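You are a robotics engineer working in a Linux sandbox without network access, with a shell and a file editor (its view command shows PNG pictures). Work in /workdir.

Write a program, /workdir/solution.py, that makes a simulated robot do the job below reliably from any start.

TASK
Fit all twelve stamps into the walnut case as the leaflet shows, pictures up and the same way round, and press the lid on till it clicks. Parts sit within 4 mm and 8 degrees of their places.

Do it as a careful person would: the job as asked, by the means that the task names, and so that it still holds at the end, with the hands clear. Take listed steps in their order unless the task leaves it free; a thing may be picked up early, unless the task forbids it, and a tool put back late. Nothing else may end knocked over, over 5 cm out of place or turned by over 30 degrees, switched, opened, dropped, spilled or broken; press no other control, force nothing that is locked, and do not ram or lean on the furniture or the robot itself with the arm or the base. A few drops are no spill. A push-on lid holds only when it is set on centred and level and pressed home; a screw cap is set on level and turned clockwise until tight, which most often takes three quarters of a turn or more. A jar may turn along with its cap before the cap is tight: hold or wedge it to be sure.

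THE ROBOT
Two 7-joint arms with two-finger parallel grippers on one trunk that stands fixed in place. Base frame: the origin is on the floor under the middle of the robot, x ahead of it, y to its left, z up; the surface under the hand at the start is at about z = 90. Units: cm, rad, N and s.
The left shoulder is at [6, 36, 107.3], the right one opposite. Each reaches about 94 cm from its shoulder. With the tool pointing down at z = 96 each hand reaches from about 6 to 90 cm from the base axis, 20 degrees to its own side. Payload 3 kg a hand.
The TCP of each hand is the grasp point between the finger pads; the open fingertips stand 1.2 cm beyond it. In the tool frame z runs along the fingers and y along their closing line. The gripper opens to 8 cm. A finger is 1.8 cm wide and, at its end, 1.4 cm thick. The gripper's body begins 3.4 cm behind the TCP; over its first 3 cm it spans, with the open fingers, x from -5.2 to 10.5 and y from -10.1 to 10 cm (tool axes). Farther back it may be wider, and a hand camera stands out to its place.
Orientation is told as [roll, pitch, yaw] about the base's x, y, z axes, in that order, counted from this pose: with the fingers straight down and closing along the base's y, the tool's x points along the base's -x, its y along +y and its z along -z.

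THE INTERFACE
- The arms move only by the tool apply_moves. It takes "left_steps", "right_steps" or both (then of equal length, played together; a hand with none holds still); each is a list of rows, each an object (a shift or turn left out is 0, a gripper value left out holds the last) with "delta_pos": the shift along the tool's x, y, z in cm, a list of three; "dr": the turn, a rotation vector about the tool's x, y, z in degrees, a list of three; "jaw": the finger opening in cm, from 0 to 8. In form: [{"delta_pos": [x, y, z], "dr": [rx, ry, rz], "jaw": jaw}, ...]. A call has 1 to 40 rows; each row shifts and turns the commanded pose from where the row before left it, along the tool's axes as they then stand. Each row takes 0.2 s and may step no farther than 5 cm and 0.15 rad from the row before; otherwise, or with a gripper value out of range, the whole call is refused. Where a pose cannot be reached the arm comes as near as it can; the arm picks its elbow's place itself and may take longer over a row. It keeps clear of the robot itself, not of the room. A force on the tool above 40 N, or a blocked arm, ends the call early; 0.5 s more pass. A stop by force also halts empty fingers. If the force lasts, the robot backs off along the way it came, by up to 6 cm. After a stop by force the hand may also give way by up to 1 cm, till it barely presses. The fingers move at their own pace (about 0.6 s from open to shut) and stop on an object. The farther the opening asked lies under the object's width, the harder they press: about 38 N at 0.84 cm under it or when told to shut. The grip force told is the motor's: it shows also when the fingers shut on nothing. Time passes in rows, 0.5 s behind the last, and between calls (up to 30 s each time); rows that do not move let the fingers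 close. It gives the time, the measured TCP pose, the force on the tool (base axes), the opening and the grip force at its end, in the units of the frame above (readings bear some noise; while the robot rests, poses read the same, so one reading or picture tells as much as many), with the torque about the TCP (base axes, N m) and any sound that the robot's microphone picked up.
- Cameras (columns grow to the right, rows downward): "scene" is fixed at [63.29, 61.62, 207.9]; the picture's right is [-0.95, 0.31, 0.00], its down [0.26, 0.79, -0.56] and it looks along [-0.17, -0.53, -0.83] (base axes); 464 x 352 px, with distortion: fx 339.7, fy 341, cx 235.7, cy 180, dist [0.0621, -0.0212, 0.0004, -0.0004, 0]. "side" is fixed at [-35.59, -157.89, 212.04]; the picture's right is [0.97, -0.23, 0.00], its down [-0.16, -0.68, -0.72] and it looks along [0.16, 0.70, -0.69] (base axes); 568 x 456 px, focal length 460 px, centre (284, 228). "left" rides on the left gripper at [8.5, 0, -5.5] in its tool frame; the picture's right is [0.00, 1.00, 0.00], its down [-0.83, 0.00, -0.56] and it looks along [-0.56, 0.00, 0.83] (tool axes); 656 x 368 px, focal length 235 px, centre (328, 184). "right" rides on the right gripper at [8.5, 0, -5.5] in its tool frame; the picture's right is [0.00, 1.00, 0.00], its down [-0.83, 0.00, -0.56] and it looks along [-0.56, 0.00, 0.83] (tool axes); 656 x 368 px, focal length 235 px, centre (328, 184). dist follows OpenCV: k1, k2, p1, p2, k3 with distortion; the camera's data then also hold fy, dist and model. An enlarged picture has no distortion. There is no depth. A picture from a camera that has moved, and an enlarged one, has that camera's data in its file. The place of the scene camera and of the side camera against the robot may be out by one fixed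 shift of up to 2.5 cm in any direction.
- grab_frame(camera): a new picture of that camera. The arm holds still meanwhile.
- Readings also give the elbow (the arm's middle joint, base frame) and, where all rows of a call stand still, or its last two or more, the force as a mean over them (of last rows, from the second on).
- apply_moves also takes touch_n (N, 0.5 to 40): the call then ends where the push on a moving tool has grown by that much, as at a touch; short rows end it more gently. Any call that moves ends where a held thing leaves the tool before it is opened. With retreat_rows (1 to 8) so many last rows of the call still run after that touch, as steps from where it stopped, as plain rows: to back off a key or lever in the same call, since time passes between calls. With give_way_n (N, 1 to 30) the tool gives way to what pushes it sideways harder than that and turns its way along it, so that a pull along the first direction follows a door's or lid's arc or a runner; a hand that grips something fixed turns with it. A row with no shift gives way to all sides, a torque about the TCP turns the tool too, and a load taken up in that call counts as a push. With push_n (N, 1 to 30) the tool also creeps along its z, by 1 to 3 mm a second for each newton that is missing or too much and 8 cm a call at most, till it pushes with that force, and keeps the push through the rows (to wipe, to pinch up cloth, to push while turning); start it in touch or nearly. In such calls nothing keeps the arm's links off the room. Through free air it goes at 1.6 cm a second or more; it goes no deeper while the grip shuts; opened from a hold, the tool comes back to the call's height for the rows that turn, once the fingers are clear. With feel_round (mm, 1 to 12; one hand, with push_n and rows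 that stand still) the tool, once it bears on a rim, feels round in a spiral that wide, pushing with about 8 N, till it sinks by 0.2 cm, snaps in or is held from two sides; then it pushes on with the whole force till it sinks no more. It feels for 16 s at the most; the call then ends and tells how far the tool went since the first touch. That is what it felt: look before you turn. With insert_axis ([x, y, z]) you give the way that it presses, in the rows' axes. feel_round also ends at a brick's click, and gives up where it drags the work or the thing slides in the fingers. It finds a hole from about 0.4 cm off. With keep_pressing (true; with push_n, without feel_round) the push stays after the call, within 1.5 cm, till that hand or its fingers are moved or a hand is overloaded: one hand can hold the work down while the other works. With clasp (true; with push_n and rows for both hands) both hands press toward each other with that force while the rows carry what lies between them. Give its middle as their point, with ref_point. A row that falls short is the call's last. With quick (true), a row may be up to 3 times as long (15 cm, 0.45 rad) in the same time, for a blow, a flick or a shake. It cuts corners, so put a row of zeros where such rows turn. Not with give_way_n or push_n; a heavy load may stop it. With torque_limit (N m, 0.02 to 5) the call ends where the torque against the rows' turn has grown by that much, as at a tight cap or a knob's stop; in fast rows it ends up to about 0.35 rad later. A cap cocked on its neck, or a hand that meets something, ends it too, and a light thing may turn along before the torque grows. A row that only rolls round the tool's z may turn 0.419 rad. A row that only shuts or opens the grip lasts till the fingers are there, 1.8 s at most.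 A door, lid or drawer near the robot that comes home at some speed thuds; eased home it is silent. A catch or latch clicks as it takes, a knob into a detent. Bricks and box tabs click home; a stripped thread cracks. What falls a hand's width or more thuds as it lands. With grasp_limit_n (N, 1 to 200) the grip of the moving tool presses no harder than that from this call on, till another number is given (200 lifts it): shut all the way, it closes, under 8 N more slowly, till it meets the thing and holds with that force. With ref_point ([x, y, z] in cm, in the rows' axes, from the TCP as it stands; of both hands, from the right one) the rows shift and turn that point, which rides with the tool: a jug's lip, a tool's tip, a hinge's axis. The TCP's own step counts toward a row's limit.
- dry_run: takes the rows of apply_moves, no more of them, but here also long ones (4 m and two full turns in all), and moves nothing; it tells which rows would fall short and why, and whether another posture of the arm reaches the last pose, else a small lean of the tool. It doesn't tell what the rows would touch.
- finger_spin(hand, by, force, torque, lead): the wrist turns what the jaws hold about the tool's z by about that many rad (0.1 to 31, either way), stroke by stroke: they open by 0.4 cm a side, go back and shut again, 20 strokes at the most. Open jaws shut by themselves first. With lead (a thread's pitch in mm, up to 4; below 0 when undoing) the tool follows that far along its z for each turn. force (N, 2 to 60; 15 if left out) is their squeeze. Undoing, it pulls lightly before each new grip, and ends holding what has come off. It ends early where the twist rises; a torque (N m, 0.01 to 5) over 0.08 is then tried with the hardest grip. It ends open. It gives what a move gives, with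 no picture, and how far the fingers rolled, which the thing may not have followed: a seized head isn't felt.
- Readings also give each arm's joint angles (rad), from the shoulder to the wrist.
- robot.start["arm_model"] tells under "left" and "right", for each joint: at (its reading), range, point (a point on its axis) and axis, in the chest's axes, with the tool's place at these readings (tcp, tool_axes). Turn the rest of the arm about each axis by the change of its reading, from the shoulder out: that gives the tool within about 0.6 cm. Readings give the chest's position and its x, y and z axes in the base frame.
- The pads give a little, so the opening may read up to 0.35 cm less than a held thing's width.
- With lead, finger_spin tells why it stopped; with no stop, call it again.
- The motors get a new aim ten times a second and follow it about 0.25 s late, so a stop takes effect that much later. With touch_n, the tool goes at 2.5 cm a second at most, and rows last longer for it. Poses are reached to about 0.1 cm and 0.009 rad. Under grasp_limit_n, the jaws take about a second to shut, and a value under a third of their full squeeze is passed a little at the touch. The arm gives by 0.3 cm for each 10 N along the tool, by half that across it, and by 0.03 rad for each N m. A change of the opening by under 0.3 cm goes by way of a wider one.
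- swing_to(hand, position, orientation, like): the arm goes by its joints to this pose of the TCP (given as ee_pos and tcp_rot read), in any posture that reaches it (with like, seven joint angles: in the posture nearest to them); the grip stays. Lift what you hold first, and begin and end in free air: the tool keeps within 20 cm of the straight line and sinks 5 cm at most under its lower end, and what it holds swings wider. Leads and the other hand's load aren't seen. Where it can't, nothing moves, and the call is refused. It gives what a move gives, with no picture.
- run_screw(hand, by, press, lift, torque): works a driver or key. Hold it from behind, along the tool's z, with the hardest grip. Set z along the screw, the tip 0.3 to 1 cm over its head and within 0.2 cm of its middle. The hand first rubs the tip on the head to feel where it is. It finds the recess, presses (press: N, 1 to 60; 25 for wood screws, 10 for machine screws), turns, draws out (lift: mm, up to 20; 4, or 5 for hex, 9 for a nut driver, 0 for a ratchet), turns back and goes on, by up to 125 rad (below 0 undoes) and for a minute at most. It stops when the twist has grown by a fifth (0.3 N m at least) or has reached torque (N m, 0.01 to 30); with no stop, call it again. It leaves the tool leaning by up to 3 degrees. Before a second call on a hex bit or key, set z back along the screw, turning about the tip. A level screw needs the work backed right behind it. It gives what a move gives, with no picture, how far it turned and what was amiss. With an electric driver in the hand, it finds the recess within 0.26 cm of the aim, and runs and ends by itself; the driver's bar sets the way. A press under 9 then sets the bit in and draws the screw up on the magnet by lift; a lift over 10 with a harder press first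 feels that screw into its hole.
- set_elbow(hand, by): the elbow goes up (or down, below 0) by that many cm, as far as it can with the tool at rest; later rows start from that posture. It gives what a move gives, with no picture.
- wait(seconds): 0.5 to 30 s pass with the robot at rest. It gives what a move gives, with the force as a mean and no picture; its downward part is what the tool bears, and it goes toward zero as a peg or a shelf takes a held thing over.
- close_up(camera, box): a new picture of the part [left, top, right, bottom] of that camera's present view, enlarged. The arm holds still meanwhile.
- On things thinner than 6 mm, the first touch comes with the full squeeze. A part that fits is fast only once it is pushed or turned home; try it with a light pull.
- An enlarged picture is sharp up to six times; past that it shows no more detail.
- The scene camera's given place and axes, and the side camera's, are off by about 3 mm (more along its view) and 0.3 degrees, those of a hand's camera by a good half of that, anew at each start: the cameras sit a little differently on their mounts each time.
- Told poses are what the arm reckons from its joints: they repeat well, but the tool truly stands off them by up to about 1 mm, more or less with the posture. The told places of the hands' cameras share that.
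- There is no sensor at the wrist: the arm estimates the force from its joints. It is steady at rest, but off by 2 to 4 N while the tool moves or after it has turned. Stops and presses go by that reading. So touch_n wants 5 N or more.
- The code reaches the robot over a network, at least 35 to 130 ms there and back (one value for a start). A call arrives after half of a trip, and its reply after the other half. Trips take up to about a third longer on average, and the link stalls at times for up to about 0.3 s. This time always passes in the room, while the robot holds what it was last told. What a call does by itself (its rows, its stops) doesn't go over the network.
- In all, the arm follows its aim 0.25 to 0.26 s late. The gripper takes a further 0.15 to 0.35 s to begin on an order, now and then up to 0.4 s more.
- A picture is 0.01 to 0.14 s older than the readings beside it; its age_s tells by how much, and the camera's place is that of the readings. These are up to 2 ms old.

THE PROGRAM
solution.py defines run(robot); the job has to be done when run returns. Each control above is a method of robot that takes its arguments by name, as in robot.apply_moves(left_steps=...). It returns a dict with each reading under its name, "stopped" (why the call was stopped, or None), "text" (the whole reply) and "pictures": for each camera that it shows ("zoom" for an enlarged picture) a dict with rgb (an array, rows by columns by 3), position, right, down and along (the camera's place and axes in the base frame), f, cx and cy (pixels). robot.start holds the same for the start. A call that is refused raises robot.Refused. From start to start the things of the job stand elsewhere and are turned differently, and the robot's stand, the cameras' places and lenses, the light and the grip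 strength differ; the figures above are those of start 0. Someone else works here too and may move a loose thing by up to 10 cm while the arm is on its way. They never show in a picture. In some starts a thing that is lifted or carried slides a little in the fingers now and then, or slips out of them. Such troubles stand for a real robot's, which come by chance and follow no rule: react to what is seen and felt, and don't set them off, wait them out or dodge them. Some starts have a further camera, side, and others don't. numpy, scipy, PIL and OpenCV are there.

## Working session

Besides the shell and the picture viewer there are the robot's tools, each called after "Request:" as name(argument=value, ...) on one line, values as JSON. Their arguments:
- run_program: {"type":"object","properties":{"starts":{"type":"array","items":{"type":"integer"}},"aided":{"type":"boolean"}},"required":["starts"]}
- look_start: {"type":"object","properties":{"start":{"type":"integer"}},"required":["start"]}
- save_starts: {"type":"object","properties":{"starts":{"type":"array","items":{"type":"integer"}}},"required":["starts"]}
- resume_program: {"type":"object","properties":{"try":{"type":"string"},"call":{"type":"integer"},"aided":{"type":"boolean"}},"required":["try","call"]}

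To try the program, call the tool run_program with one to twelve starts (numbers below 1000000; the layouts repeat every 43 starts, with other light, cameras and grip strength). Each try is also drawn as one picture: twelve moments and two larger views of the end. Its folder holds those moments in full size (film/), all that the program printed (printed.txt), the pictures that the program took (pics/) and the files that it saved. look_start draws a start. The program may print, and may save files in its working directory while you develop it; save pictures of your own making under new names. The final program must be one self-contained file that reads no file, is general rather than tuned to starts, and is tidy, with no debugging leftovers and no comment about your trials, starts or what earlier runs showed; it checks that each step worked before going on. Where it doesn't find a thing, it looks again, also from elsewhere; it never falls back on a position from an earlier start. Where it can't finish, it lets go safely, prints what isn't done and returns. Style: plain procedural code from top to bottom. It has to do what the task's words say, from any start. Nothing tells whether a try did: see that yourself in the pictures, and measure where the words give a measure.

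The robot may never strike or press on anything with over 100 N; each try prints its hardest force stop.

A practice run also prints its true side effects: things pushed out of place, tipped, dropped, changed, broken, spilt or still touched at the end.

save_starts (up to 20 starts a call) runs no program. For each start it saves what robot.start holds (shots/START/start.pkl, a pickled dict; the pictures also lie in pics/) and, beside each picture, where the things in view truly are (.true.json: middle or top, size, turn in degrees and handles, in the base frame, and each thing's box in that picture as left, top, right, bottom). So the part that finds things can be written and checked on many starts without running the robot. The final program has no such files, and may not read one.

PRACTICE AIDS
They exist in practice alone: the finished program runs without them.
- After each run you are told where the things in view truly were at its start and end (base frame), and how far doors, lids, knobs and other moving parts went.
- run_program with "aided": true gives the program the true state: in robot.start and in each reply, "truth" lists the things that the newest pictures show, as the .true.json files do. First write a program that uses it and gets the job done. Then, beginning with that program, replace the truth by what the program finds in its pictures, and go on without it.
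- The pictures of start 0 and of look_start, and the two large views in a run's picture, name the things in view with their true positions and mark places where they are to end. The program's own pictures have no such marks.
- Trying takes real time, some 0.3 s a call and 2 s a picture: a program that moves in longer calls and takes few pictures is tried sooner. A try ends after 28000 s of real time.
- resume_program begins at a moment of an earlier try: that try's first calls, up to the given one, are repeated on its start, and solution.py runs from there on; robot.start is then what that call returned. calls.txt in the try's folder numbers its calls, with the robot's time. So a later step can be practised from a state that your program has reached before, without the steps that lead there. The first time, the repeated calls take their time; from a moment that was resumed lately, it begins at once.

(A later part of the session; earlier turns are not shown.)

```bash
cd /workdir/dev; cat build.sh; ./build.sh final; cd ..; wc -l solution.py; grep -n "DEV" solution.py | head; sed -n 1,330p solution.py
```

```text
#!/bin/bash
# sol.py: all sources with DEV lines; dev build (with recorder) goes to solution.py with "dev", the clean one with "final"
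cd /workdir/dev; cat src/*.py > sol.py
grep -v '# DEV$' sol.py > final.py
cat sol.py rec.py > soldev.py
[ "$1" = dev ] && cp soldev.py ../solution.py
[ "$1" = final ] && cp final.py ../solution.py
python3 -m pyflakes final.py 2>/dev/null; python3 -c "import final"
[ "$1" = sab ] && cat soldev.py sab.py > ../solution.py; true
1545 solution.py
"""Fit the twelve stamps into the walnut case as the leaflet shows, then press the lid on.

Lengths are in cm and angles in rad. A pose is a 4x4 matrix, in the base frame unless
its name says otherwise. A box is a pair of its middle's pose and its half sizes.
"""
from operator import itemgetter
from types import SimpleNamespace

import cv2
import numpy as np
from scipy import fft, ndimage
from scipy.spatial.transform import Rotation

# ---------------------------------------------------------------- the stamp set

# The leaflet, in the order of its steps: each stamp's middle in the case and its cell.
# The case's x runs to the right of the pictures and its y toward their tops.
LEAFLET = {
    "house": ((-5, 3), (6, 4)), "leaf": ((5, 4), (6, 2)),
    "cat": ((6, 1), (4, 4)), "bird": ((0, 3), (4, 4)),
    "tree": ((-7, -2), (2, 6)), "toadstool": ((3, 1), (2, 4)),
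    "apple": ((6, -2), (4, 2)), "heart": ((-4, 0), (4, 2)),
    "flower": ((-4, -3), (4, 4)), "star": ((0, 0), (4, 2)),
    "cup": ((1, -3), (6, 4)), "cloud": ((6, -4), (4, 2)),
}
# How far each stamp is nudged from its middle, up to its neighbours, to leave the play to those after it.
SNUG = {
    "house": (-0.08, 0.08), "leaf": (0.08, 0.08), "cat": (0.08, 0.16), "bird": (-0.16, 0.08),
    "tree": (-0.08, 0.06), "toadstool": (0.16, 0.16), "apple": (0.08, 0.24), "heart": (-0.16, 0.16),
    "flower": (-0.16, 0.1), "star": (0.0, 0.16), "cup": (-0.24, 0.1), "cloud": (-0.08, 0.08),
}
COLOURS = {
    "house": (110, 34, 25), "leaf": (45, 72, 33), "cat": (128, 101, 22), "bird": (34, 53, 88),
    "tree": (28, 82, 73), "toadstool": (69, 44, 22), "apple": (76, 74, 67), "heart": (141, 83, 87),
    "flower": (136, 73, 17), "star": (68, 45, 83), "cloud": (29, 28, 25), "cup": (138, 129, 109),
    "cream": (150, 141, 114), "dark": (38, 33, 26), "red": (97, 29, 20), "rose": (138, 91, 80),
    "slate": (69, 64, 53), "sky": (91, 101, 114), "amber": (133, 85, 31), "peach": (147, 112, 73),
    "sage": (91, 106, 75), "green": (52, 66, 33), "gold": (128, 104, 40), "rubber": (30, 28, 25),
    "walnut": (56, 38, 26), "maple": (126, 102, 64), "felt": (122, 114, 96), "counter": (116, 90, 52),
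    "dim maple": (84, 65, 38), "foam": (82, 77, 64), "salmon": (135, 62, 42), "anything": (0, 0, 255),
}
LAMPLIGHT = (150, 144, 125)
# The print on each stamp, in tenths of a mm: ellipses (x, y, rx, ry) and polygons.
# Narrow stamps repeat it once in every 2 cm, and all have a bar under it.
PRINTS = {
    "house": [("cream", [-78, 34, 78, 34, 78, -96, -78, -96]),
              ("rose", [0, 125, 104, 27, -104, 27]),
              ("slate", [-52, -4, -13, -4, -13, -44, -52, -44]),
              ("slate", [12, -23, 52, -23, 52, -96, 12, -96])],
    "leaf": [("cream", [-13, 46, -10, 17, -34, -4, -37, 20]),
             ("cream", [75, 71, 78, 42, 54, 22, 51, 46]),
             ("cream", [-12, 5, 18, -1, 31, -27, -2, -17]),
             ("cream", [32, 17, 63, 12, 75, -13, 42, -5]),
             ("sage", [31, 58, 34, 30, 11, 9, 7, 33]),
             ("sage", [-56, -9, -26, -14, -13, -39, -46, -31])],
    "cat": [("red", [-59, 146, -17, 104, -65, 74]), ("red", [59, 146, 17, 104, 65, 74]),
            ("red", [60, -80, 105, -57, 105, -4, 127, -4, 127, -70, 70, -98]),
            ("dark", [0, -44, 71, 72]), ("dark", [0, 54, 68, 57])],
    "bird": [("sky", [-150, 61, -55, 17, -72, -35, -118, -23]),
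             ("cream", [0, -11, 88, 66]), ("cream", [62, 54, 50, 50]),
             ("sky", [-16, -8, 47, 29]), ("amber", [103, 68, 149, 51, 103, 38])],
    "tree": [("cream", [0, 64, 30, 7, -30, 7]), ("cream", [0, 38, 42, -19, -42, -19]),
             ("cream", [0, 13, 53, -45, -53, -45])],
    "toadstool": [("cream", [15, -5, 20, -55, -20, -55, -15, -5]),
                  ("cream", [56, -7, -56, -7, -49, 21, -30, 43, 0, 52, 30, 43, 49, 21])],
    "apple": [("cream", [0, -3, 45, 44]), ("green", [9, 65, 42, 65, 25, 38, 1, 36])],
    "heart": [("cream", [-16, -52, -23, -34, -50, 11, -53, 36, -39, 54, -18, 58, -1, 48,
                         7, 31, 21, 42, 46, 42, 63, 15, 48, -12, -1, -41])],
    "flower": [("cream", [-50, 66, 56, 56]), ("cream", [33, 78, 56, 56]), ("cream", [69, 3, 56, 56]),
               ("cream", [11, -54, 56, 56]), ("cream", [-64, -17, 56, 56]), ("peach", [0, 15, 31, 31])],
    "star": [("cream", [-11, 71, 15, 35, 58, 37, 32, 2, 46, -38, 5, -24, -30, -52, -27, -8,
                        -64, 17, -23, 29])],
    "cloud": [("cream", [0, 13, 36, 33]), ("cream", [-35, -3, 26, 24]),
              ("cream", [35, -3, 26, 24]), ("cream", [0, -10, 22, 21])],
    "cup": [("dark", [78, 2, 41, 39]), ("cup", [78, 2, 30, 29]),
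            ("dark", [-78, 58, 78, 58, 54, -65, -54, -65]),
            ("red", [0, 60, 78, 21]), ("slate", [0, -73, 103, 16])],
}
STAMP_HEIGHT, STAMP_PLAY = 2.6, 0.08
# The layers under a stamp's block, each with its colour and its thickness, and how far they stand back.
STAMP_LAYERS, LAYER_INSET = [("red", 0.2), ("foam", 0.3)], 0.08

CASE_HALF, INSIDE_HALF = np.array([8.8, 5.8]), np.array([8.04, 5.04])
FLOOR_HEIGHT, SHOULDER_HEIGHT, RIM_HEIGHT = 0.58, 1.36, 2.0
# The edges that run round the case: how far out from the inside, how high, the way across
# (outward, upward), the two colours, and the outward slopes of view that show the edge.
CASE_RINGS = [(-0.01, 0.58, (1, 1), "felt", "walnut", (-9, -0.15)),
              (0.01, 1.36, (0, 1), "walnut", "dim maple", (-9, -0.3)),
              (0.02, 1.96, (1, 1), "dim maple", "maple", (-9, -0.3)),
              (0.02, 1.96, (1, 0), "felt", "maple", (0.05, 9)),
              (0.36, 1.93, (1, 0), "maple", "walnut", (-0.45, 0.15)),
              (0.35, 1.96, (1, 0), "maple", "dim maple", (0.15, 9)),
              (0.36, 1.37, (1, -1), "dim maple", "walnut", (0.15, 9)),
              (0.78, 1.30, (1, 1), "walnut", "counter", (-0.45, 0.0))]
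LID_HEIGHT, LID_THICKNESS, KNOB_HEIGHT, KNOB_RADIUS = 2.3, 0.4, 2.0, 1.1
# The lid's gold sprigs are the leaf's print: each one's place and its size and turn, as complex numbers.
LID_SPRIGS = [(-6.32 + 2.98j, 1.48 + 0.03j), (-3.46 + 2.76j, -1.70 - 0.51j), (-3.96 - 0.24j, -0.12 + 1.71j),
              (-6.08 + 0.06j, 1.25 - 0.41j), (-6.38 - 2.84j, -0.60 - 1.21j), (-3.45 - 2.99j, -1.40 + 0.60j)]
LEAFLET_HALF_WIDTH, LEAFLET_LENGTH, LEAFLET_SLOPE = 21.0, 30.0, 1.08

# How unsure a pose is, along and about its axes: of a thing that lies flat, that may not, or that has fallen.
LYING = np.array([0.5, 0.5, 0.08, 0.004, 0.004, 0.15])
ASKEW = np.array([0.5, 0.5, 0.6, 0.2, 0.2, 0.15])
FALLEN = np.array([2.0, 2.0, 2.0, 0.2, 0.2, 0.2])

# ---------------------------------------------------------------- the robot

COUNTER_Z = 90.0
CARRY_Z = COUNTER_Z + 5.0  # of a load's underside
UP = np.array([0.0, 0.0, 1.0])
SIDE = {"left": 1, "right": -1}
SHOULDER, ARM_LENGTH, WRIST_OFFSET, HAND_LENGTH = np.array([6, 36, 107.3]), 71.9, 8.8, 20.7
PLAIN_POSTURE = [0, 0.4, 0, 1.8, 0, 0.8, -0.8]
FINGERS_DOWN = np.diag([-1.0, 1.0, -1.0])
CAMERA_MOUNT = np.array([[0, -0.8277, -0.5611, 8.5], [1, 0, 0, 0], [0, -0.5611, 0.8277, -5.4], [0, 0, 0, 1]])
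CAMERA_DOWN = 0.595  # the hand's lean at which its camera looks straight down
# The outline of an open finger's black tip, in tenths of a mm on a plane before the hand's camera.
TIP_OUTLINE, TIP_DEPTH = [381, 266, 486, 264, 555, 389, 488, 505, 401, 501, 382, 413, 366, 394, 356, 344], 9.5


# ---------------------------------------------------------------- geometry

def wrap(angle):
    return (angle + np.pi) % (2 * np.pi) - np.pi


def unit(vectors):
    return vectors / (np.linalg.norm(vectors, axis=-1, keepdims=True) + 1e-12)


def grid(*axes):
    """All combinations of the axes' values, one to a row."""
    return np.stack(np.meshgrid(*axes, indexing="ij"), -1).reshape(-1, len(axes)).astype(float)


def make_pose(position, rotation=None):
    pose = np.eye(4)
    pose[:3, 3] = position
    if rotation is not None:
        pose[:3, :3] = rotation
    return pose


def level_pose(position, yaw):
    c, s = np.cos(yaw), np.sin(yaw)
    return make_pose(position, [[c, -s, 0], [s, c, 0], [0, 0, 1]])


def nudge(change):
    """The pose for a shift and a rotation vector, six numbers in all."""
    return make_pose(change[:3], Rotation.from_rotvec(change[3:]).as_matrix())


def turn_between(direction, other):
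    """The least turn that lays one unit vector along another, either way round."""
    axis = np.cross(direction, other) * np.sign(np.dot(direction, other))
    return nudge([0, 0, 0, *unit(axis) * np.arcsin(min(np.linalg.norm(axis), 1))])


def shifted(pose, by):
    return make_pose(by) @ pose


def raised(pose, by):
    return shifted(pose, (0, 0, by))


def inverse(pose):
    return make_pose(-pose[:3, :3].T @ pose[:3, 3], pose[:3, :3].T)


def carry(pose, points):
    """Points that are given in a pose's own frame, in the frame that the pose is given in."""
    return np.asarray(points, float) @ pose[:3, :3].T + pose[:3, 3]


def yaw_of(pose):
    return np.arctan2(-pose[0, 1], pose[1, 1])


def levelled(pose):
    return level_pose(pose[:3, 3], yaw_of(pose))


def tilt_of(pose):
    return np.arccos(np.clip(pose[2, 2], -1, 1))


def is_upright(pose):
    return pose[2, 2] > 0.7


def turn_of(pose):
    return Rotation.from_matrix(pose[:3, :3]).magnitude()


def is_near(pose, target, tolerance):
    off = inverse(target) @ pose
    return max(abs(off[:3, 3]).max(), 4 * turn_of(off)) < tolerance


def make_box(pose, low, high):
    low, high = np.array(low, float), np.array(high, float)
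    return pose @ make_pose((low + high) / 2), abs(high - low) / 2


def carry_boxes(pose, boxes):
    return [(pose @ middle, half) for middle, half in boxes]


def swollen(boxes, margin):
    return [(pose, half + margin) for pose, half in boxes]


def lowest(boxes):
    return min(pose[2, 3] - abs(pose[2, :3]) @ half for pose, half in boxes)


def clearance(boxes, others):
    """The least gap between two sets of boxes; below 0 where they overlap."""
    if not others:
        return np.inf
    (a, a_half), (b, b_half) = [map(np.array, zip(*group)) for group in (boxes, others)]
    own, their = np.broadcast_arrays(a[:, None, :3, :3].swapaxes(2, 3), b[None, :, :3, :3].swapaxes(2, 3))
    crossed = np.cross(own[:, :, :, None], their[:, :, None]).reshape(len(a), len(b), 9, 3)
    axes = np.concatenate([own, their, unit(crossed + 1e-6)], 2).swapaxes(2, 3)
    apart = abs((a[:, None, None, :3, 3] - b[None, :, None, :3, 3]) @ axes)
    widths = a_half[:, None, None] @ abs(own @ axes) + b_half[None, :, None] @ abs(their @ axes)
    return (apart - widths).max(3).min()


def hidden(eye, points, boxes):
    """Which points have a box between them and the eye."""
    blocked = np.zeros(len(points), bool)
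    for pose, half in boxes:
        start = carry(inverse(pose), eye)
        way = (points - eye) @ pose[:3, :3] + 1e-9
        a, b = (-half - start) / way, (half - start) / way
        enter, leave = np.minimum(a, b).max(1), np.maximum(a, b).min(1)
        blocked |= (enter < leave) & (enter < 0.995) & (leave > 0)
    return blocked


# ---------------------------------------------------------------- the room that things take up

COUNTER = make_box(np.eye(4), (40, -120, 80), (120, 80, COUNTER_Z))


def stamp_half(name):
    return (np.array(LEAFLET[name][1]) - STAMP_PLAY) / 2


def shape_of(name):
    """The boxes that a thing fills, in its own frame."""
    if name == "leaflet":
        slope = nudge([0, 0, 0, LEAFLET_SLOPE, 0, 0])
        return [make_box(slope, (-LEAFLET_HALF_WIDTH - 0.6, 0, -17), (LEAFLET_HALF_WIDTH + 0.6, LEAFLET_LENGTH, 0.5))]
    if name in LEAFLET:
        return [make_box(np.eye(4), (*-stamp_half(name), -STAMP_HEIGHT), (*stamp_half(name), 0))]
    (x, y), (inner_x, inner_y) = CASE_HALF, INSIDE_HALF
    plate, walls = (FLOOR_HEIGHT, RIM_HEIGHT) if name == "case" else (-LID_THICKNESS, -LID_HEIGHT)
    parts = [((-x, -y, 0), (x, y, plate))]
    parts += [((side * inner_x, -y, 0), (side * x, y, walls)) for side in (1, -1)]
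    parts += [((-x, side * inner_y, 0), (x, side * y, walls)) for side in (1, -1)]
    if name == "lid":
        parts.append(((-KNOB_RADIUS, -KNOB_RADIUS, 0), (KNOB_RADIUS, KNOB_RADIUS, KNOB_HEIGHT)))
    return [make_box(np.eye(4), low, high) for low, high in parts]


def finger_boxes(pose, opening, margin=0.0):
    boxes = []
    for side in (-1, 1):
        for x, inner, outer, top, tip in ((0.92, 0.0, 1.45, -0.9, 1.25), (1.1, 0.6, 2.7, -4.6, -0.7)):
            boxes.append(make_box(pose, (-x - margin, side * (opening / 2 + inner - margin), top),
                                  (x + margin, side * (opening / 2 + outer + margin), tip + margin)))
    return boxes


def hand_boxes(pose, opening):
    """The fingers, the gripper's body and the camera on its stalk."""
    return [*finger_boxes(pose, opening), make_box(pose, (-3.2, -10.3, -11), (3.2, 10.3, -3.6)),
            make_box(pose, (-5.2, -5.2, -25), (5.2, 5.2, -6)), make_box(pose, (0, -2, -9), (11, 2, -3.9))]


# ---------------------------------------------------------------- models of the things
# A model has colour edges and the solid boxes that may hide them. Each edge is seven triples:
# a point, the directions along and across the edge, two directions from both of which it
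# shows, and the colours behind and ahead of it.

def tone(rgb):
    """Colours on a log scale, where a shadow only adds a constant."""
    return np.log(np.asarray(rgb, np.float32) + 8)


def looks(rgb, pitch, white, by_stripes):
    """A top view in terms that light and shadow change little: its tint plus its detail.

    To find a thing by its stripes, changes of tint count for more and the tint itself for less.
    """
    tint_changes, tint_itself, grain = (3, 0.3, 0.2) if by_stripes else (0, 1.3, 0.14)
    shades = tone(rgb) - tone(white)
    grey = shades.mean(2, keepdims=True)
    tint = shades - grey
    detail = grey + tint_changes * tint
    detail -= cv2.GaussianBlur(detail, (0, 0), (0.4 if by_stripes else 0.6) / pitch)
    detail /= np.sqrt(cv2.GaussianBlur((detail ** 2).sum(2), (0, 0), 0.6 / pitch) + grain ** 2)[..., None]
    return detail + tint_itself * tint / np.sqrt((tint ** 2).sum(2, keepdims=True) + 0.3 ** 2)


def polygon(numbers):
    values = np.array(numbers, float) / 100
    if len(values) > 4:
        return values.reshape(-1, 2)
    angles = np.linspace(0, 2 * np.pi, 40, endpoint=False)
    return values[:2] + np.c_[np.cos(angles), np.sin(angles)] * values[2:]


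def rectangle(half):
    return np.array([[1, 1], [-1, 1], [-1, -1], [1, -1]]) * np.asarray(half, float)


def walk(corners, z, spacing):
    """Evenly spaced points round a level polygon, its direction and its right-hand normal at each."""
    corners = np.c_[corners, np.full(len(corners), z)]
    legs = np.roll(corners, -1, 0) - corners
    ends = np.r_[0, np.cumsum(np.linalg.norm(legs, axis=1))]
    marks = np.arange(spacing / 2, ends[-1], spacing)
    leg = np.searchsorted(ends, marks) - 1
    along = unit(legs)[leg]
    return corners[leg] + along * (marks - ends[leg])[:, None], along, np.cross(along, UP)
```

```bash
cd /workdir/dev; cat src/40_motion.py src/50_find.py
```

```text
# ---------------------------------------------------------------- moving the hands

def hand_pose(position, yaw, lean, roll=0.0):
    """A lean over 0 raises the hand's camera and points the fingers toward the camera's side."""
    return make_pose(position, Rotation.from_euler("xyz", [roll, lean, yaw]).as_matrix() @ FINGERS_DOWN)


def easy_yaw(hand, pose):
    """The yaw at which the last joint stands in the middle of its range."""
    out = pose[:3, 3] - HAND_LENGTH * pose[:3, 2] - SHOULDER * (1, SIDE[hand], 1)
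    return np.arctan2(out[1], out[0]) - SIDE[hand] * np.pi / 4


def hand_angles(hand, pose):
    """A hand's yaw, lean and roll, with the yaw counted within the turn of its wrist."""
    roll, lean, yaw = Rotation.from_matrix(pose[:3, :3] @ FINGERS_DOWN).as_euler("xyz")
    middle = easy_yaw(hand, pose)
    return np.array([middle + wrap(yaw - middle), lean, roll])


def way_between(hand, start, goal, step):
    a, b = [np.r_[pose[:3, 3], hand_angles(hand, pose)] for pose in (start, goal)]
    count = int(max(np.linalg.norm((b - a)[:3]) / step, np.linalg.norm((b - a)[3:]) / 0.135)) + 1
    return [hand_pose(row[:3], *row[3:]) for row in np.linspace(a, b, count + 1)[1:]]


def told_pose(job, hand):
    roll, lean, yaw = job.reading[hand + "_tcp_rot"]
    return hand_pose(job.reading[hand + "_ee_pos"], yaw, lean, roll)


def move(job, hand, goals, step=4.0, jaw=None, **options):
    """Take a hand through some poses. Tells whether it got there without a stop."""
    poses = [job.aim[hand]]
    for goal in goals:
        if not np.allclose(goal, poses[-1]):
            poses += way_between(hand, poses[-1], goal, step)
    rows = []
    for before, after in zip(poses, poses[1:] + poses[-1:]):
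        change = inverse(before) @ after
        rows.append({"delta_pos": change[:3, 3].tolist(),
                     "dr": Rotation.from_matrix(change[:3, :3]).as_rotvec(degrees=True).tolist()})
    if jaw is not None:
        rows[0]["jaw"] = float(jaw)
    for first in range(0, len(rows), 40):
        job.reading = job.robot.apply_moves(**{hand + "_steps": rows[first:first + 40]}, **options)
        aim, told = poses[:first + 41][-1], told_pose(job, hand)
        miss = max(np.linalg.norm((told - aim)[:3, 3]), 12 * turn_of(inverse(aim) @ told))
        job.aim[hand] = told if job.reading["stopped"] or miss > 0.22 else aim
        if miss > 0.22: print("  MISS", six(inverse(aim) @ told), [l for l in job.reading["text"].split("\n") if "reach" in l or "row" in l])  # DEV
        if job.reading["stopped"] or miss > 0.7:
            return False
    return True


def take_view(job, hand, points=None):
    """A picture from a hand's camera, enlarged on some points if they are given."""
    if points is None:
        picture = job.robot.grab_frame(camera=hand)["pictures"][hand]
    else:
        lens = job.robot.start["pictures"][hand]
        whole = {"camera": told_pose(job, hand) @ job.mount[hand], "f": lens["f"], "centre": (lens["cx"], lens["cy"])}
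        pixels, size = project(whole, points), np.array(lens["rgb"].shape[1::-1])
        low = np.clip(pixels.min(0), 0, size - 60)
        high = np.clip(pixels.max(0), low + 60, size)
        picture = job.robot.close_up(camera=hand, box=[int(v) for v in (*low, *high)])["pictures"]["zoom"]
    return make_view(picture, job.mount[hand], job.reading[hand + "_grip_width"])


def measure_mount(picture):
    """Where a hand's camera sits on its mount, from where it sees the open fingertips."""
    view = dict(make_view(picture, CAMERA_MOUNT, 8), camera=np.eye(4), blinds=[])
    found = fit([view], fingertip_model(), np.eye(4), [1, 1, 1, 1e-4, 1e-4, 1e-4], 0.6)
    return CAMERA_MOUNT @ inverse(found["pose"]) if found["match"] > 0.5 else CAMERA_MOUNT


def spare_reach(hand, pose):
    """How much farther the arm could stretch at a pose; below 0 also where the wrist can't turn so far."""
    out = (pose[:3, 3] - SHOULDER * (1, SIDE[hand], 1)) @ pose[:3, :3] - (0, 0, HAND_LENGTH)
    stretch = np.hypot(out[2], np.linalg.norm(out[:2]) - WRIST_OFFSET)
    twist = abs(hand_angles(hand, pose)[0] - easy_yaw(hand, pose))
    return min(ARM_LENGTH - stretch, 12 * (3.0 - twist))


def within_reach(hand, pose, spare):
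    inward = unit((SHOULDER * (1, SIDE[hand], 1) - pose[:3, 3]) * (1, 1, 0))
    return shifted(pose, inward * 1.2 * max(spare - spare_reach(hand, pose), 0))


def obstacles(job, without=()):
    """The boxes of all known things but some."""
    poses = job.poses | {name: job.poses["case"] @ pose for name, pose in job.packed.items()}
    return [box for name, pose in poses.items() if name not in without for box in carry_boxes(pose, shape_of(name))]


def route(job, hand, goal):
    """A way up, across and down to a pose that keeps the hand and its load clear of all known things."""
    start, body, least_z = job.aim[hand], hand_boxes(np.eye(4), 8), CARRY_Z + 7
    if job.held:
        body += carry_boxes(job.in_hand, shape_of(job.held))
        least_z = CARRY_Z + start[2, 3] - lowest(carry_boxes(start, body))
    things, routes = obstacles(job, [job.held]), []
    for rise, farthest in grid([0, 3, 8], [200, 82, 72]):
        z = max(least_z, min(start[2, 3], goal[2, 3])) + rise
        above = [raised(pose, max(z - pose[2, 3], 0)) for pose in (start, goal)]
        drawn_back = [shifted(pose, (farthest - pose[0, 3], 0, 0)) for pose in above if pose[0, 3] > farthest]
        stations = [above[0], *drawn_back, above[1]]
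        across = [within_reach(hand, pose, 1) for a, b in zip(stations, stations[1:])
                  for pose in way_between(hand, a, b, 3)]
        room = min(clearance(carry_boxes(pose, body), things) for pose in across)
        routes.append((room, [within_reach(hand, above[0], 0.2), *across, goal]))
        if room > 0.6:
            break
    return max(routes, key=itemgetter(0))[1]


def is_wound(job, hand):
    """Whether the joints that turn an arm about its length have drifted toward their ends."""
    return (abs(np.array(job.reading[hand + "_joint angles"][:5:2])) > (1.7, 1.7, 2.3)).any()


def unwind(job, hand):
    """Bring an arm back to a plain posture, high over the counter."""
    yaw = hand_angles(hand, job.aim[hand])[0]
    move(job, hand, route(job, hand, hand_pose((68, 30 * SIDE[hand], 112), yaw, 0.1)))
    if job.reading["stopped"]:
        return
    try:
        job.reading = job.robot.swing_to(hand=hand, position=job.reading[hand + "_ee_pos"],
                                         orientation=job.reading[hand + "_tcp_rot"], like=PLAIN_POSTURE)
    except job.robot.Refused as e: print("  REFUSED", e); return  # DEV
    except job.robot.Refused:
        return
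    print("  UNWOUND", job.reading[hand + "_joint angles"])  # DEV
    job.aim[hand] = told_pose(job, hand)


def go_to(job, hand, goal, jaw=None):
    """Take a hand to a pose by a clear route, with a second go if it falls short. Tells whether it got there."""
    arrived = move(job, hand, route(job, hand, goal), jaw=jaw)
    if not job.reading["stopped"] and is_wound(job, hand):
        unwind(job, hand)
        arrived = False
    return arrived or not job.reading["stopped"] and move(job, hand, route(job, hand, goal))


def park(job):
    """Take the hand that is at work out of the way."""
    hand = job.at_work
    go_to(job, hand, hand_pose((54, 68 * SIDE[hand], 109), -2.0 * SIDE[hand], 0.1))


def travel(job, hand, goal, jaw=None):
    """Take a hand to a pose, after the other hand has made room. Tells whether it got there."""
    if job.at_work != hand:
        park(job)
        job.at_work = hand
    return go_to(job, hand, goal, jaw)


def set_jaw(job, hand, opening, **options):
    job.reading = job.robot.apply_moves(**{hand + "_steps": [{"jaw": float(opening)}]}, **options)
    return job.reading[hand + "_grip_width"]


def look_at(job, point, distance, preferred=None):
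    """Bring a camera over a point: the preferred hand's, or the one at work, if it can. Gives that hand, or None."""
    options = []
    for hand in SIDE:
        now = hand_angles(hand, job.aim[hand])[0]
        for yaw, more_lean in grid(now + np.arange(12) * np.pi / 6, [0, 0.2]):
            pose = hand_pose(0, yaw, CAMERA_DOWN + more_lean)
            pose = shifted(pose, point - carry(pose @ CAMERA_MOUNT, (0, -0.1 * distance, distance)))
            if spare_reach(hand, pose) > 2 and clearance(hand_boxes(pose, 8), obstacles(job)) > 2:
                cost = (abs(hand_angles(hand, pose)[0] - now) + 2 * abs(wrap(yaw - np.pi)) + 20 * more_lean
                        + 3 * (hand != job.at_work) - 30 * (hand == preferred))
                options.append((cost, hand, pose))
    for _, hand, pose in sorted(options, key=itemgetter(0))[:3]:
        if travel(job, hand, pose, jaw=8):
            return hand
    return None


# ---------------------------------------------------------------- finding the things

def is_sure(found, least=0.6):
    return found["match"] > least and found["seen"] > 0.2


def corners_of(name, pose, margin):
    half = (stamp_half(name) if name in LEAFLET else CASE_HALF) + margin
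    return carry(pose, np.c_[rectangle(half), np.zeros(4)])


def loose_things(job, place, reach):
    """The stamps outside their seats, and the lid, within `reach` of a place, the nearest first."""
    distances = {name: np.linalg.norm(pose[:2, 3] - place[:2]) for name, pose in job.poses.items()}
    return [name for name in sorted(distances, key=distances.get)
            if distances[name] < reach and name not in ("case", "leaflet")]


def shows_rubber(view, name, pose):
    """A stamp's red underside bears the same picture as its top, but there the bar is red too."""
    if name not in LEAFLET:
        return False
    bar = carry(pose, grid([-0.4, 0, 0.4], [0.2 - stamp_half(name)[1]], [0]))
    red, green, _ = sample(view["rgb"], project(view, bar[None]))[0].mean(0)
    return red > 1.55 * green


def best_hints(hints, count=None):
    """Hints, each with its score first, from the best one down."""
    return sorted(hints, key=itemgetter(0), reverse=True)[:count]


def spot(job, hand, view, names, middle, reach):
    """Search a picture for things that lie on the counter and confirm each in an enlarged one.

    Gives the names that are still missing.
    """
    hints = [(score, name, pose) for name in names
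             for score, pose in search(view, job.models[name]["template"], middle, reach, 3)]
    missing = list(names)
    for score, name, pose in best_hints(hints):
        least_score, least_match = (0.4, 0.72) if name in LEAFLET else (0.55, 0.6)
        if name not in missing or score < least_score or not in_sight(view, corners_of(name, pose, -0.3)).all():
            continue
        model, others = job.models[name], obstacles(job, missing)
        ways_round = [pose, pose @ level_pose(0, np.pi)] if name in LEAFLET else [pose]
        if clearance(carry_boxes(pose, shape_of(name)), others) < -0.45:
            continue
        if name in LEAFLET and score + max(fit([view], model, way, LYING)["match"] for way in ways_round) < 1.05:
            continue
        close = take_view(job, hand, corners_of(name, pose, 1.5))
        found = max((best_fit(close, model, way, LYING, 1.0, others) for way in ways_round), key=itemgetter("match"))
        print("  spot", name, round(score, 2), pose[:2, 3], found["match"], found["seen"], "FLIPPED" * int(turn_of(inverse(pose) @ found["pose"]) > 2))  # DEV
        lies_flat = abs(found["pose"][2, 3] - pose[2, 3]) < 0.4 and tilt_of(found["pose"]) < 0.03
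        if is_sure(found, least_match) and (not lies_flat or shows_rubber(close, name, found["pose"])): print("     NOT FLAT OR RUBBER", six(inverse(pose) @ found["pose"]))  # DEV
        if is_sure(found, least_match) and lies_flat and not shows_rubber(close, name, found["pose"]):
            job.poses[name], job.tumbled[name] = found["pose"], False
            missing.remove(name)
    return missing


def middle_of(name, pose):
    return (pose @ shape_of(name)[0][0])[:3, 3]


def surroundings(name, place):
    """The corners of a square that holds a thing at a place, however it lies."""
    return place + grid([-1, 1], [-1, 1], [0]) * (np.linalg.norm(shape_of(name)[0][1]) + 1.5)


def likely_places(job, view, name, templates, middle, looked_at):
    """Four places that are worth a closer look for a fallen thing.

    Each look in vain counts against a place, and so does another thing that is known to be there.
    """
    hints, places, others = [], [], obstacles(job, ["case"])
    for score, pose in [hint for template in templates for hint in search(view, template, middle, 14, 8)]:
        place = middle_of(name, pose)
        looks_in_vain = sum(np.linalg.norm(place - other) < 2.5 for other in looked_at)
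        taken = clearance([(make_pose(place), np.zeros(3))], others) < 0
        hints.append((score - 0.08 * looks_in_vain - 0.08 * taken, place))
    for _, place in best_hints(hints):
        if in_sight(view, place[None])[0] and all(np.linalg.norm((place - other)[:2]) > 2.5 for other in places):
            places.append(place)
    return places[:4]


def is_borne(job, name, pose, unsure=()):
    """Whether a thing that lay so would rest on something, and not be inside what is surely there."""
    boxes = carry_boxes(pose, shape_of(name))
    return (clearance(boxes, [COUNTER, *obstacles(job)]) < 0.8
            and clearance(boxes, [COUNTER, *obstacles(job, unsure)]) > -0.8)


def fallen_fits(job, view, close, name, templates, place):
    """Fits of a thing near a place, with any face up, level or tilted, on the counter or on top of others."""
    tilt, fits = 0.5 if name in LEAFLET else 0.25, []
    slopes = [nudge([0, 0, 0, tilt * np.cos(way), tilt * np.sin(way), 0]) for way in np.arange(6) * np.pi / 3]
    for template in templates:
        hints = [hint for slope in [np.eye(4), *slopes] for lift in (0.2, 2.6)
                 for hint in search(view, template, place, 2.2, 1, slope, lift) if hint[0] > 0.38]
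        resting = [hint for hint in search(view, template, place, 2.6, 8, lift=0.3) if is_borne(job, name, hint[1])]
        tumbled = template is not templates[0]
        model = job.blocks[name] if tumbled else job.models[name]
        for score, pose in best_hints(hints, 3) + resting[:1]:
            found = best_fit(close, model, pose, FALLEN, 0.4)
            if is_sure(found, 0.5) and (tumbled or not shows_rubber(close, name, found["pose"])):
                fits.append(found | {"model": model, "tumbled": tumbled, "score": score})
    return fits


def spot_fallen(job, hand, view, name, middle, unsure, looked_at):
    """Search a picture for a thing that has fallen, and measure it from two places. Tells whether it was found."""
    templates = job.blocks[name]["templates"] if name in LEAFLET else [job.models[name]["template"]]
    leads, finds = [], []
    for place in likely_places(job, view, name, templates, middle, looked_at):
        looked_at.append(place)
        close = take_view(job, hand, surroundings(name, place))
        fits = fallen_fits(job, view, close, name, templates, place)
        leads += [(place, close, fits)] if fits else []
    aside = job.aim[hand][:3, :2] @ (-4, 6) * (1, 1, 0) + UP
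    if not leads or not travel(job, hand, within_reach(hand, shifted(job.aim[hand], aside), 1)):
        return False
    for place, close, fits in leads:
        views = [close, take_view(job, hand, surroundings(name, place))]
        for found in fits:
            found |= fit(views, found["model"], found["pose"], FALLEN, 0.4, swollen(obstacles(job, unsure), -0.1))
            if found["match"] > 0.6: print("    lead", name, "B" if found["tumbled"] else "P", round(found["score"], 2), round(found["match"], 2), round(clearance(carry_boxes(found["pose"], shape_of(name)), [COUNTER, *obstacles(job)]), 2), round(np.degrees(tilt_of(found["pose"]))), truth(name, found["pose"]))  # DEV
            least_match = 0.64 if found["tumbled"] else max(0.78, 1.4 - found["score"])
            if found["match"] > least_match and found["seen"] > 0.7 and is_borne(job, name, found["pose"], unsure):
                finds.append(found)
    if finds:
        found = max(finds, key=lambda found: found["match"] + found["score"])
        print("  FALLEN", name, found["tumbled"], round(found["match"], 2), found["pose"][:3, 3], round(np.degrees(tilt_of(found["pose"]))), truth(name, found["pose"]))  # DEV
        job.poses[name], job.tumbled[name] = found["pose"], found["tumbled"] or not is_upright(found["pose"])
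    return bool(finds)


def survey(job, names):
    """Look along the counter, from one place after another, for the leaflet and the named things."""
    missing, leaflet_score = list(names), 0.6
    for x, lean, offset in ((62, 0.84, 0), (74, 0.6, 10), (56, 0.84, -8)):
        for hand, y in (("left", 4), ("left", 26), ("right", -18), ("right", -42)):
            y += offset
            pose = hand_pose(0, np.pi + 0.008 * (y - np.clip(y, -25, 25)), lean)
            if not travel(job, hand, shifted(pose, (x, y, 125) - carry(pose, CAMERA_MOUNT[:3, 3])), jaw=8):
                continue
            view = take_view(job, hand)
            for score, pose in search(view, job.models["leaflet"]["template"], (88, max(y, -18)), 16, 1):
                print("  leaflet", score, pose[:2, 3])  # DEV
                if score > leaflet_score:
                    leaflet_score, job.poses["leaflet"] = score, pose
            missing = spot(job, hand, view, missing, (76, y), 30)
            if not missing and "leaflet" in job.poses:
                return


def model_of(job, name):
    """A stamp that has tumbled off its rubber is measured by its block, and anything else by its print."""
    return job.blocks[name] if job.tumbled[name] else job.models[name]


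def track(job, view, name):
    """Measure a loose thing anew where it was last seen. Tells whether it is still there."""
    pose = job.poses[name]
    lies_flat = tilt_of(pose) < 0.03 and lowest(carry_boxes(pose, shape_of(name))) < COUNTER_Z + 0.3
    found = best_fit(view, model_of(job, name), pose, LYING if lies_flat else ASKEW, 1.0, obstacles(job, [name]))
    print("  track", name, round(found["match"], 2), round(found["seen"], 2), (found["pose"] - job.poses[name])[:3, 3], "" if lies_flat else (round(np.degrees(tilt_of(found["pose"]))), truth(name, found["pose"])))  # DEV
    if is_sure(found):
        job.poses[name] = found["pose"]
    return is_sure(found)


def find_again(job, name):
    """Look for a thing that isn't where it was: round that place, and then ever farther from it."""
    place = np.r_[job.poses.pop(name, job.aim[job.at_work])[:2, 3], COUNTER_Z + 2]
    others = sorted(grid([64, 81], np.arange(-60, 50, 20), [place[2]]), key=lambda at: np.linalg.norm(at - place))
    sights = [(place + (x, y, 0), place) for x, y in ((0, 0), (-5, 7), (-5, -7), (6, 0), (-11, 0))]
    looked_at = []
    for over, middle in sights + list(zip(others, others)):
        hand = look_at(job, over, 26)
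        if not hand:
            continue
        view = take_view(job, hand)
        strayed = [other for other in loose_things(job, middle, 12) if not track(job, view, other)]
        missing = spot(job, hand, view, [name, *strayed], middle, 16)
        if name not in missing:
            return True
        if name != "case" and spot_fallen(job, hand, view, name, middle, missing, looked_at):
            return True
    return False


def find_case(job):
    """Look for the case after it has moved: by a stamp in it, if it holds one."""
    packed, job.packed = job.packed, {}
    marker = next(iter(packed), "case")
    job.poses[marker] = job.poses.pop("case")
    if not find_again(job, marker):
        return False
    case = job.poses.pop(marker) @ inverse(packed.get(marker, np.eye(4)))
    job.poses["case"], job.packed = level_pose((*case[:2, 3], COUNTER_Z), yaw_of(case)), packed
    return True


def filled_case_model(job):
    """The case together with the stamps that are in it."""
    edges, solids = [job.models["case"]["edges"]], list(job.models["case"]["solids"])
    for name, pose in job.packed.items():
        edges.append(carry_edges(pose, job.models[name]["edges"][::2]))
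        solids += swollen(carry_boxes(raised(pose, -0.15), shape_of(name)), (0.2, 0.2, 0))
    return {"edges": np.vstack(edges), "solids": solids}
```

```bash
cd /workdir/dev; cat src/60_carry.py
```

```text
# ---------------------------------------------------------------- taking things up and setting them down

def tip_drop(lean):
    """How far the fingertips' lowest point is under the TCP."""
    return 1.25 * np.cos(lean) + 0.92 * abs(np.sin(lean))


def knob_grips():
    """The ways to hold the lid: a cost, the hand's pose in the lid's frame, and the width between the pads."""
    return [(3 * lean + abs(np.cos(yaw)), hand_pose((0, 0, tip_drop(lean) + 0.3), yaw, lean), 2 * KNOB_RADIUS)
            for lean, yaw in np.radians(grid([0, 10, 20, 30, 40, 48], np.arange(0, 360, 15)))]


def stamp_grips(name, pose, rough):
    """The same for a stamp that lies so. Rough grips, by any face and also askew, only serve to move it aside."""
    grips, (middle, half) = [], shape_of(name)[0]
    turns = np.radians(grid([0] + rough * [15, -15, 30, -30, 40, -40, 47, -47],
                            [20, 10, 30, 0, 40] + rough * [47, 54, -20], [0] + rough * [10, -10, 20, -20]))
    for axes in Rotation.create_group("O").as_matrix():
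        if pose[2, :3] @ axes[:, 2] < 0.4 or axes[2, 2] < 0.5 and is_upright(pose):
            continue
        length, width, height = 2 * half @ abs(axes)
        alongs = [0] + int(length > 3) * [length / 4, -length / 4] + rough * [length / 2 - 0.5, 0.5 - length / 2]
        for skew, lean, roll in turns:
            turn = nudge([0, 0, 0, roll, 0, 0]) @ hand_pose(0, skew, lean)
            span = (width + 1.84 * abs(np.sin(skew))) / np.cos(skew) + abs(roll)
            for along, depth in grid(alongs, [0.8, 0.5]):
                if span < 7 and abs(along) + abs(np.tan(skew)) * width / 2 < length / 2 - 0.3:
                    z = height / 2 + tip_drop(lean) - depth - abs(roll) * width / 2
                    grip = middle @ make_pose(0, axes) @ shifted(turn, (along, 0, z))
                    cost = (4 * abs(lean - 0.35) + 14 * (abs(skew) + abs(roll)) + 20 * (0.8 - depth) + abs(along)
                            + 4 * (abs(along) > length / 4) + 8 * abs((pose @ grip)[2, 1]))
                    grips.append((cost, grip, span))
    return grips


def release_height(job, name, grip, width, target):
    """How far over its place a thing has to be let go for the fingers to stay clear of the rest."""
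    others = [COUNTER, *obstacles(job, [name])]
    for height in (0.05, 0.15, 0.3, 0.45, 0.6, 0.75, 0.9, 1.0, 1.1):
        hand = raised(target, height) @ grip
        if clearance(hand_boxes(hand, width) + finger_boxes(hand, width + 0.7), others) > 0.08:
            return height
    return None


def resting_pose(job, name):
    """A thing's pose, set flat if it lies nearly so."""
    pose = job.poses[name]
    if not job.tumbled[name]:
        return pose if tilt_of(pose) > 0.08 else levelled(pose)
    middle, turn = middle_of(name, pose), turn_between(pose[:3, abs(pose[2, :3]).argmax()], UP)
    return pose if turn_of(turn) > 0.2 else shifted(turn @ shifted(pose, -middle), middle)


def plan_grip(job, name, source, targets, rough=False):
    """The best hand and grip that take a thing from one pose to any of some others, or None."""
    others, best = [COUNTER, *obstacles(job, [name])], None
    grips = knob_grips() if name == "lid" else stamp_grips(name, source, rough)
    for number, (own_cost, grip, width) in sorted(enumerate(grips), key=lambda entry: entry[1][0]):
        if best and own_cost > best.cost:
            break
        hands = [hand for hand in SIDE if spare_reach(hand, source @ grip) > 0.3]
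        if not hands or clearance(hand_boxes(source @ grip, width + 0.6), others) < 0.08:
            continue
        wide_gaps = [gap for gap in (1.0, 1.6) if clearance(finger_boxes(source @ grip, width + gap), others) > 0.3]
        gap = max(wide_gaps, default=0.6)
        for hand in hands:
            for rank, target in enumerate(targets):
                spare = min(spare_reach(hand, raised(pose @ grip, z)) for pose in (source, target) for z in (0, 5))
                yaws = [hand_angles(hand, pose)[0] for pose in (job.aim[hand], source @ grip, target @ grip)]
                cost = (own_cost + 0.3 * rank + 0.6 * max(4 - spare, 0) + 2 * (1.6 - gap)
                        + 0.4 * abs(np.diff(yaws)).sum() + 0.5 * (hand != job.at_work)
                        + 1.5 * job.tried_grips.count((name, hand, number)))
                if spare < 0.3 or best and cost > best.cost:
                    continue
                height = release_height(job, name, grip, width, target)
                if height is not None and not (best and cost + height > best.cost):
                    best = SimpleNamespace(cost=cost + height, hand=hand, number=number, grip=grip, width=width,
                                           opening=min(width + gap, 8), source=source, target=target)
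    return best


def is_holding(job):
    return job.reading[job.at_work + "_grip_width"] > 1


def measure_held(job, view):
    """Measure how the held thing sits in the fingers. Tells whether it is still there."""
    closing = abs(job.in_hand[1, :3])
    guess, model = view["hand"] @ job.in_hand, model_of(job, job.held)
    loose = best_fit(view, model, guess, np.r_[0.4, 0.4, 0.4, 0.01 + 0.1 * closing], 0.4)
    firm = fit([view], model, guess, np.r_[0.3, 0.3, 0.08, 0.004, 0.004, 0.02])
    slid = turn_of(inverse(guess) @ loose["pose"]) > 0.05 or loose["match"] > firm["match"] + 0.08
    found = loose if slid else firm
    print("  held", round(firm["match"], 2), round(firm["seen"], 2), six(inverse(guess) @ firm["pose"]), "loose", round(loose["match"], 2), six(inverse(guess) @ loose["pose"]))  # DEV
    if is_sure(found):
        job.in_hand = inverse(view["hand"]) @ found["pose"]
    return is_sure(found) and is_holding(job)


def let_go(job, hand, opening):
    job.poses[job.held] = told_pose(job, hand) @ job.in_hand
    job.held = None
    set_jaw(job, hand, min(opening, 8))
    move(job, hand, [raised(job.aim[hand], 2.5)], step=1.3)


def squeezed(name, in_hand, width):
    """How a thing comes to sit between the pads: in their middle and, if the opening says so, flat against them."""
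    axis = abs(in_hand[1, :3]).argmax()
    if name in LEAFLET and width < 2 * shape_of(name)[0][1][axis] + 0.1:
        in_hand = turn_between(in_hand[:3, axis], (0, 1, 0)) @ in_hand
    gripped = in_hand @ shape_of(name)[-1][0]
    return shifted(in_hand, (0, -gripped[1, 3], 0))


def pick_up(job, name, plan):
    """Grip a thing as planned. Tells whether the hand holds it."""
    hand = plan.hand
    print(name, show(plan))  # DEV
    job.tried_grips.append((name, hand, plan.number))
    if not travel(job, hand, raised(plan.source @ plan.grip, 3.2), jaw=plan.opening):
        return False
    if not track(job, take_view(job, hand), name):
        return False
    source = resting_pose(job, name)
    grasp = source @ plan.grip
    if move(job, hand, [raised(grasp, 2.2), grasp], step=1, touch_n=10):
        width = set_jaw(job, hand, 0)
        print("  grip", width, plan.width)  # DEV
        if 1.5 < width < plan.width + 0.25:
            job.held, job.in_hand = name, squeezed(name, inverse(told_pose(job, hand)) @ source, width)
            return True
        set_jaw(job, hand, min(max(width + 1, plan.opening), 8))
    move(job, hand, [raised(job.aim[hand], 3)])
    return False


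def free_places(job, name, attitude):
    """Poses on the bare counter, among the other things and in easy reach: a snug place and a roomy one."""
    others, radius = obstacles(job, [name]), np.linalg.norm(job.models[name]["template"]["half"])
    (near, right), (far, left) = job.area
    places = grid(np.arange(near, far, 1.5), np.arange(right, left, 1.5), [COUNTER_Z])
    rooms = [clearance([make_box(make_pose(place), (-radius, -radius, 0), (radius, radius, 3))], others)
             for place in places]
    stretch = np.linalg.norm(abs(places[:, :2]) - SHOULDER[:2], axis=1)
    drawbacks = (0.1 * np.linalg.norm(places[:, :2] - (62, 0), axis=1) + np.maximum(stretch - 72, 0)
                 + np.maximum(near + radius - 3 - places[:, 0], 0))
    attitude = make_pose(0, attitude[:3, :3])
    attitude = raised(attitude, -lowest(carry_boxes(attitude, shape_of(name))))
    return [level_pose(places[np.argmax(np.minimum(rooms, ample) - drawbacks)], turn * np.pi / 3) @ attitude
            for ample in (2.5, 9) for turn in (0, 1, -1, 2, -2, 3)]


def set_down(job, plan, targets):
    """Free the hand: put what it still holds at the first of some poses that it gets to, or else back."""
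    hand, grip, height = plan.hand, inverse(job.in_hand), None
    for target in [*targets, plan.source]:
        if not is_holding(job):
            break
        height = release_height(job, job.held, grip, plan.width, target)
        if height and spare_reach(hand, target @ grip) > 0 and travel(job, hand, raised(target @ grip, 4)):
            break
    if is_holding(job):
        measure_held(job, take_view(job, hand))
        drop = lowest(carry_boxes(job.aim[hand] @ job.in_hand, shape_of(job.held))) - COUNTER_Z - (height or 0)
        move(job, hand, [raised(job.aim[hand], -drop)], step=0.5, touch_n=8)
    let_go(job, hand, plan.width + 0.8)


def ways_to_lie(job, name):
    """How to set a thing down: upright; if it has tumbled, rolled so far that it tips on, or else as it lies."""
    if is_upright(job.poses[name]):
        return [levelled(job.poses["case"])]
    up, half, axes = job.poses[name][2, :3], stamp_half(name), np.eye(3)
    side = abs(up[:2]).argmax()
    rolls = [np.cross(axes[side], UP) * np.sign(up[side]) * 0.6 * np.arctan(2 * half[side] / STAMP_HEIGHT)]
    if up[2] < -0.7:
        rolls = [axes[axis] * roll for axis in np.argsort(-half) for roll in (1.92, -1.92)]
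    return [nudge([0, 0, 0, *roll]) for roll in rolls] + [job.poses[name]]


def slide_free(job, name):
    """Draw a hemmed-in stamp to where it has more room, with the shut fingertips on its top."""
    boxes, others = carry_boxes(resting_pose(job, name), shape_of(name)), obstacles(job, [name])
    marks, top = np.arange(-3, 3.1, 0.5), boxes[0][0][:3, 3] + (boxes[0][0][2, 3] - lowest(boxes)) * UP
    ways = [way for way in grid(marks, marks, [0]) if clearance(carry_boxes(make_pose(way), boxes), others) > -0.4]
    rooms = [clearance(carry_boxes(make_pose(way), boxes), obstacles(job, [name, "case"])) for way in ways]
    touches = [(hand, hand_pose(top + tip_drop(lean) * UP, yaw, lean))
               for lean, yaw in grid([0, 0.3], np.arange(12) * np.pi / 6) for hand in SIDE]
    for hand, touch in touches if ways else []:
        if spare_reach(hand, touch) < 3 or clearance(hand_boxes(touch, 0), others) < 0.1:
            continue
        print("SLIDE", hand, ways[np.argmax(rooms)], max(rooms))  # DEV
        if travel(job, hand, raised(touch, 1.5), jaw=0):
            move(job, hand, [raised(touch, -0.6)], step=0.2, touch_n=5)
            move(job, hand, [shifted(job.aim[hand], ways[np.argmax(rooms)])], step=0.3, push_n=6)
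            move(job, hand, [raised(job.aim[hand], 3)], step=1)
        return find_again(job, name)
    return False


def plan_aside(job, name, targets):
    """A plan that takes a thing to a free place: if it can, to one from which a grip leads on to a target."""
    source = resting_pose(job, name)
    for attitude in ways_to_lie(job, name):
        places = free_places(job, name, attitude)
        leading_on = [place for place in places if is_upright(source) and plan_grip(job, name, place, targets)]
        for choice in leading_on, places:
            plan = choice and plan_grip(job, name, source, choice, rough=True)
            if plan:
                print("ASIDE", round(np.degrees(tilt_of(attitude))), len(leading_on), choice is leading_on)  # DEV
                return plan
    return None


def shift_aside(job, name, targets):
    """Move a thing to where it can be gripped anew; if it is hemmed in, move a neighbour or slide it."""
    for mover in loose_things(job, job.poses[name][:3, 3], 8):
        plan = plan_aside(job, mover, targets if mover == name else [])
        if not plan:
            continue
        if not pick_up(job, mover, plan):
            return find_again(job, mover)
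        set_down(job, plan, [plan.target])
        stands = not job.tumbled[mover] and is_near(job.poses[mover], plan.target, 0.4)
        return stands or find_again(job, mover)
    return name in LEAFLET and slide_free(job, name)


def fetch(job, name, targets):
    """Take up a thing in a grip that suits one of its targets. Gives the plan of that grip, or None."""
    for _ in range(8):
        plan = not job.tumbled[name] and plan_grip(job, name, resting_pose(job, name), targets)
        if plan and pick_up(job, name, plan):
            return plan
        if not (find_again(job, name) if plan else shift_aside(job, name, targets)):
            break
    return None
```

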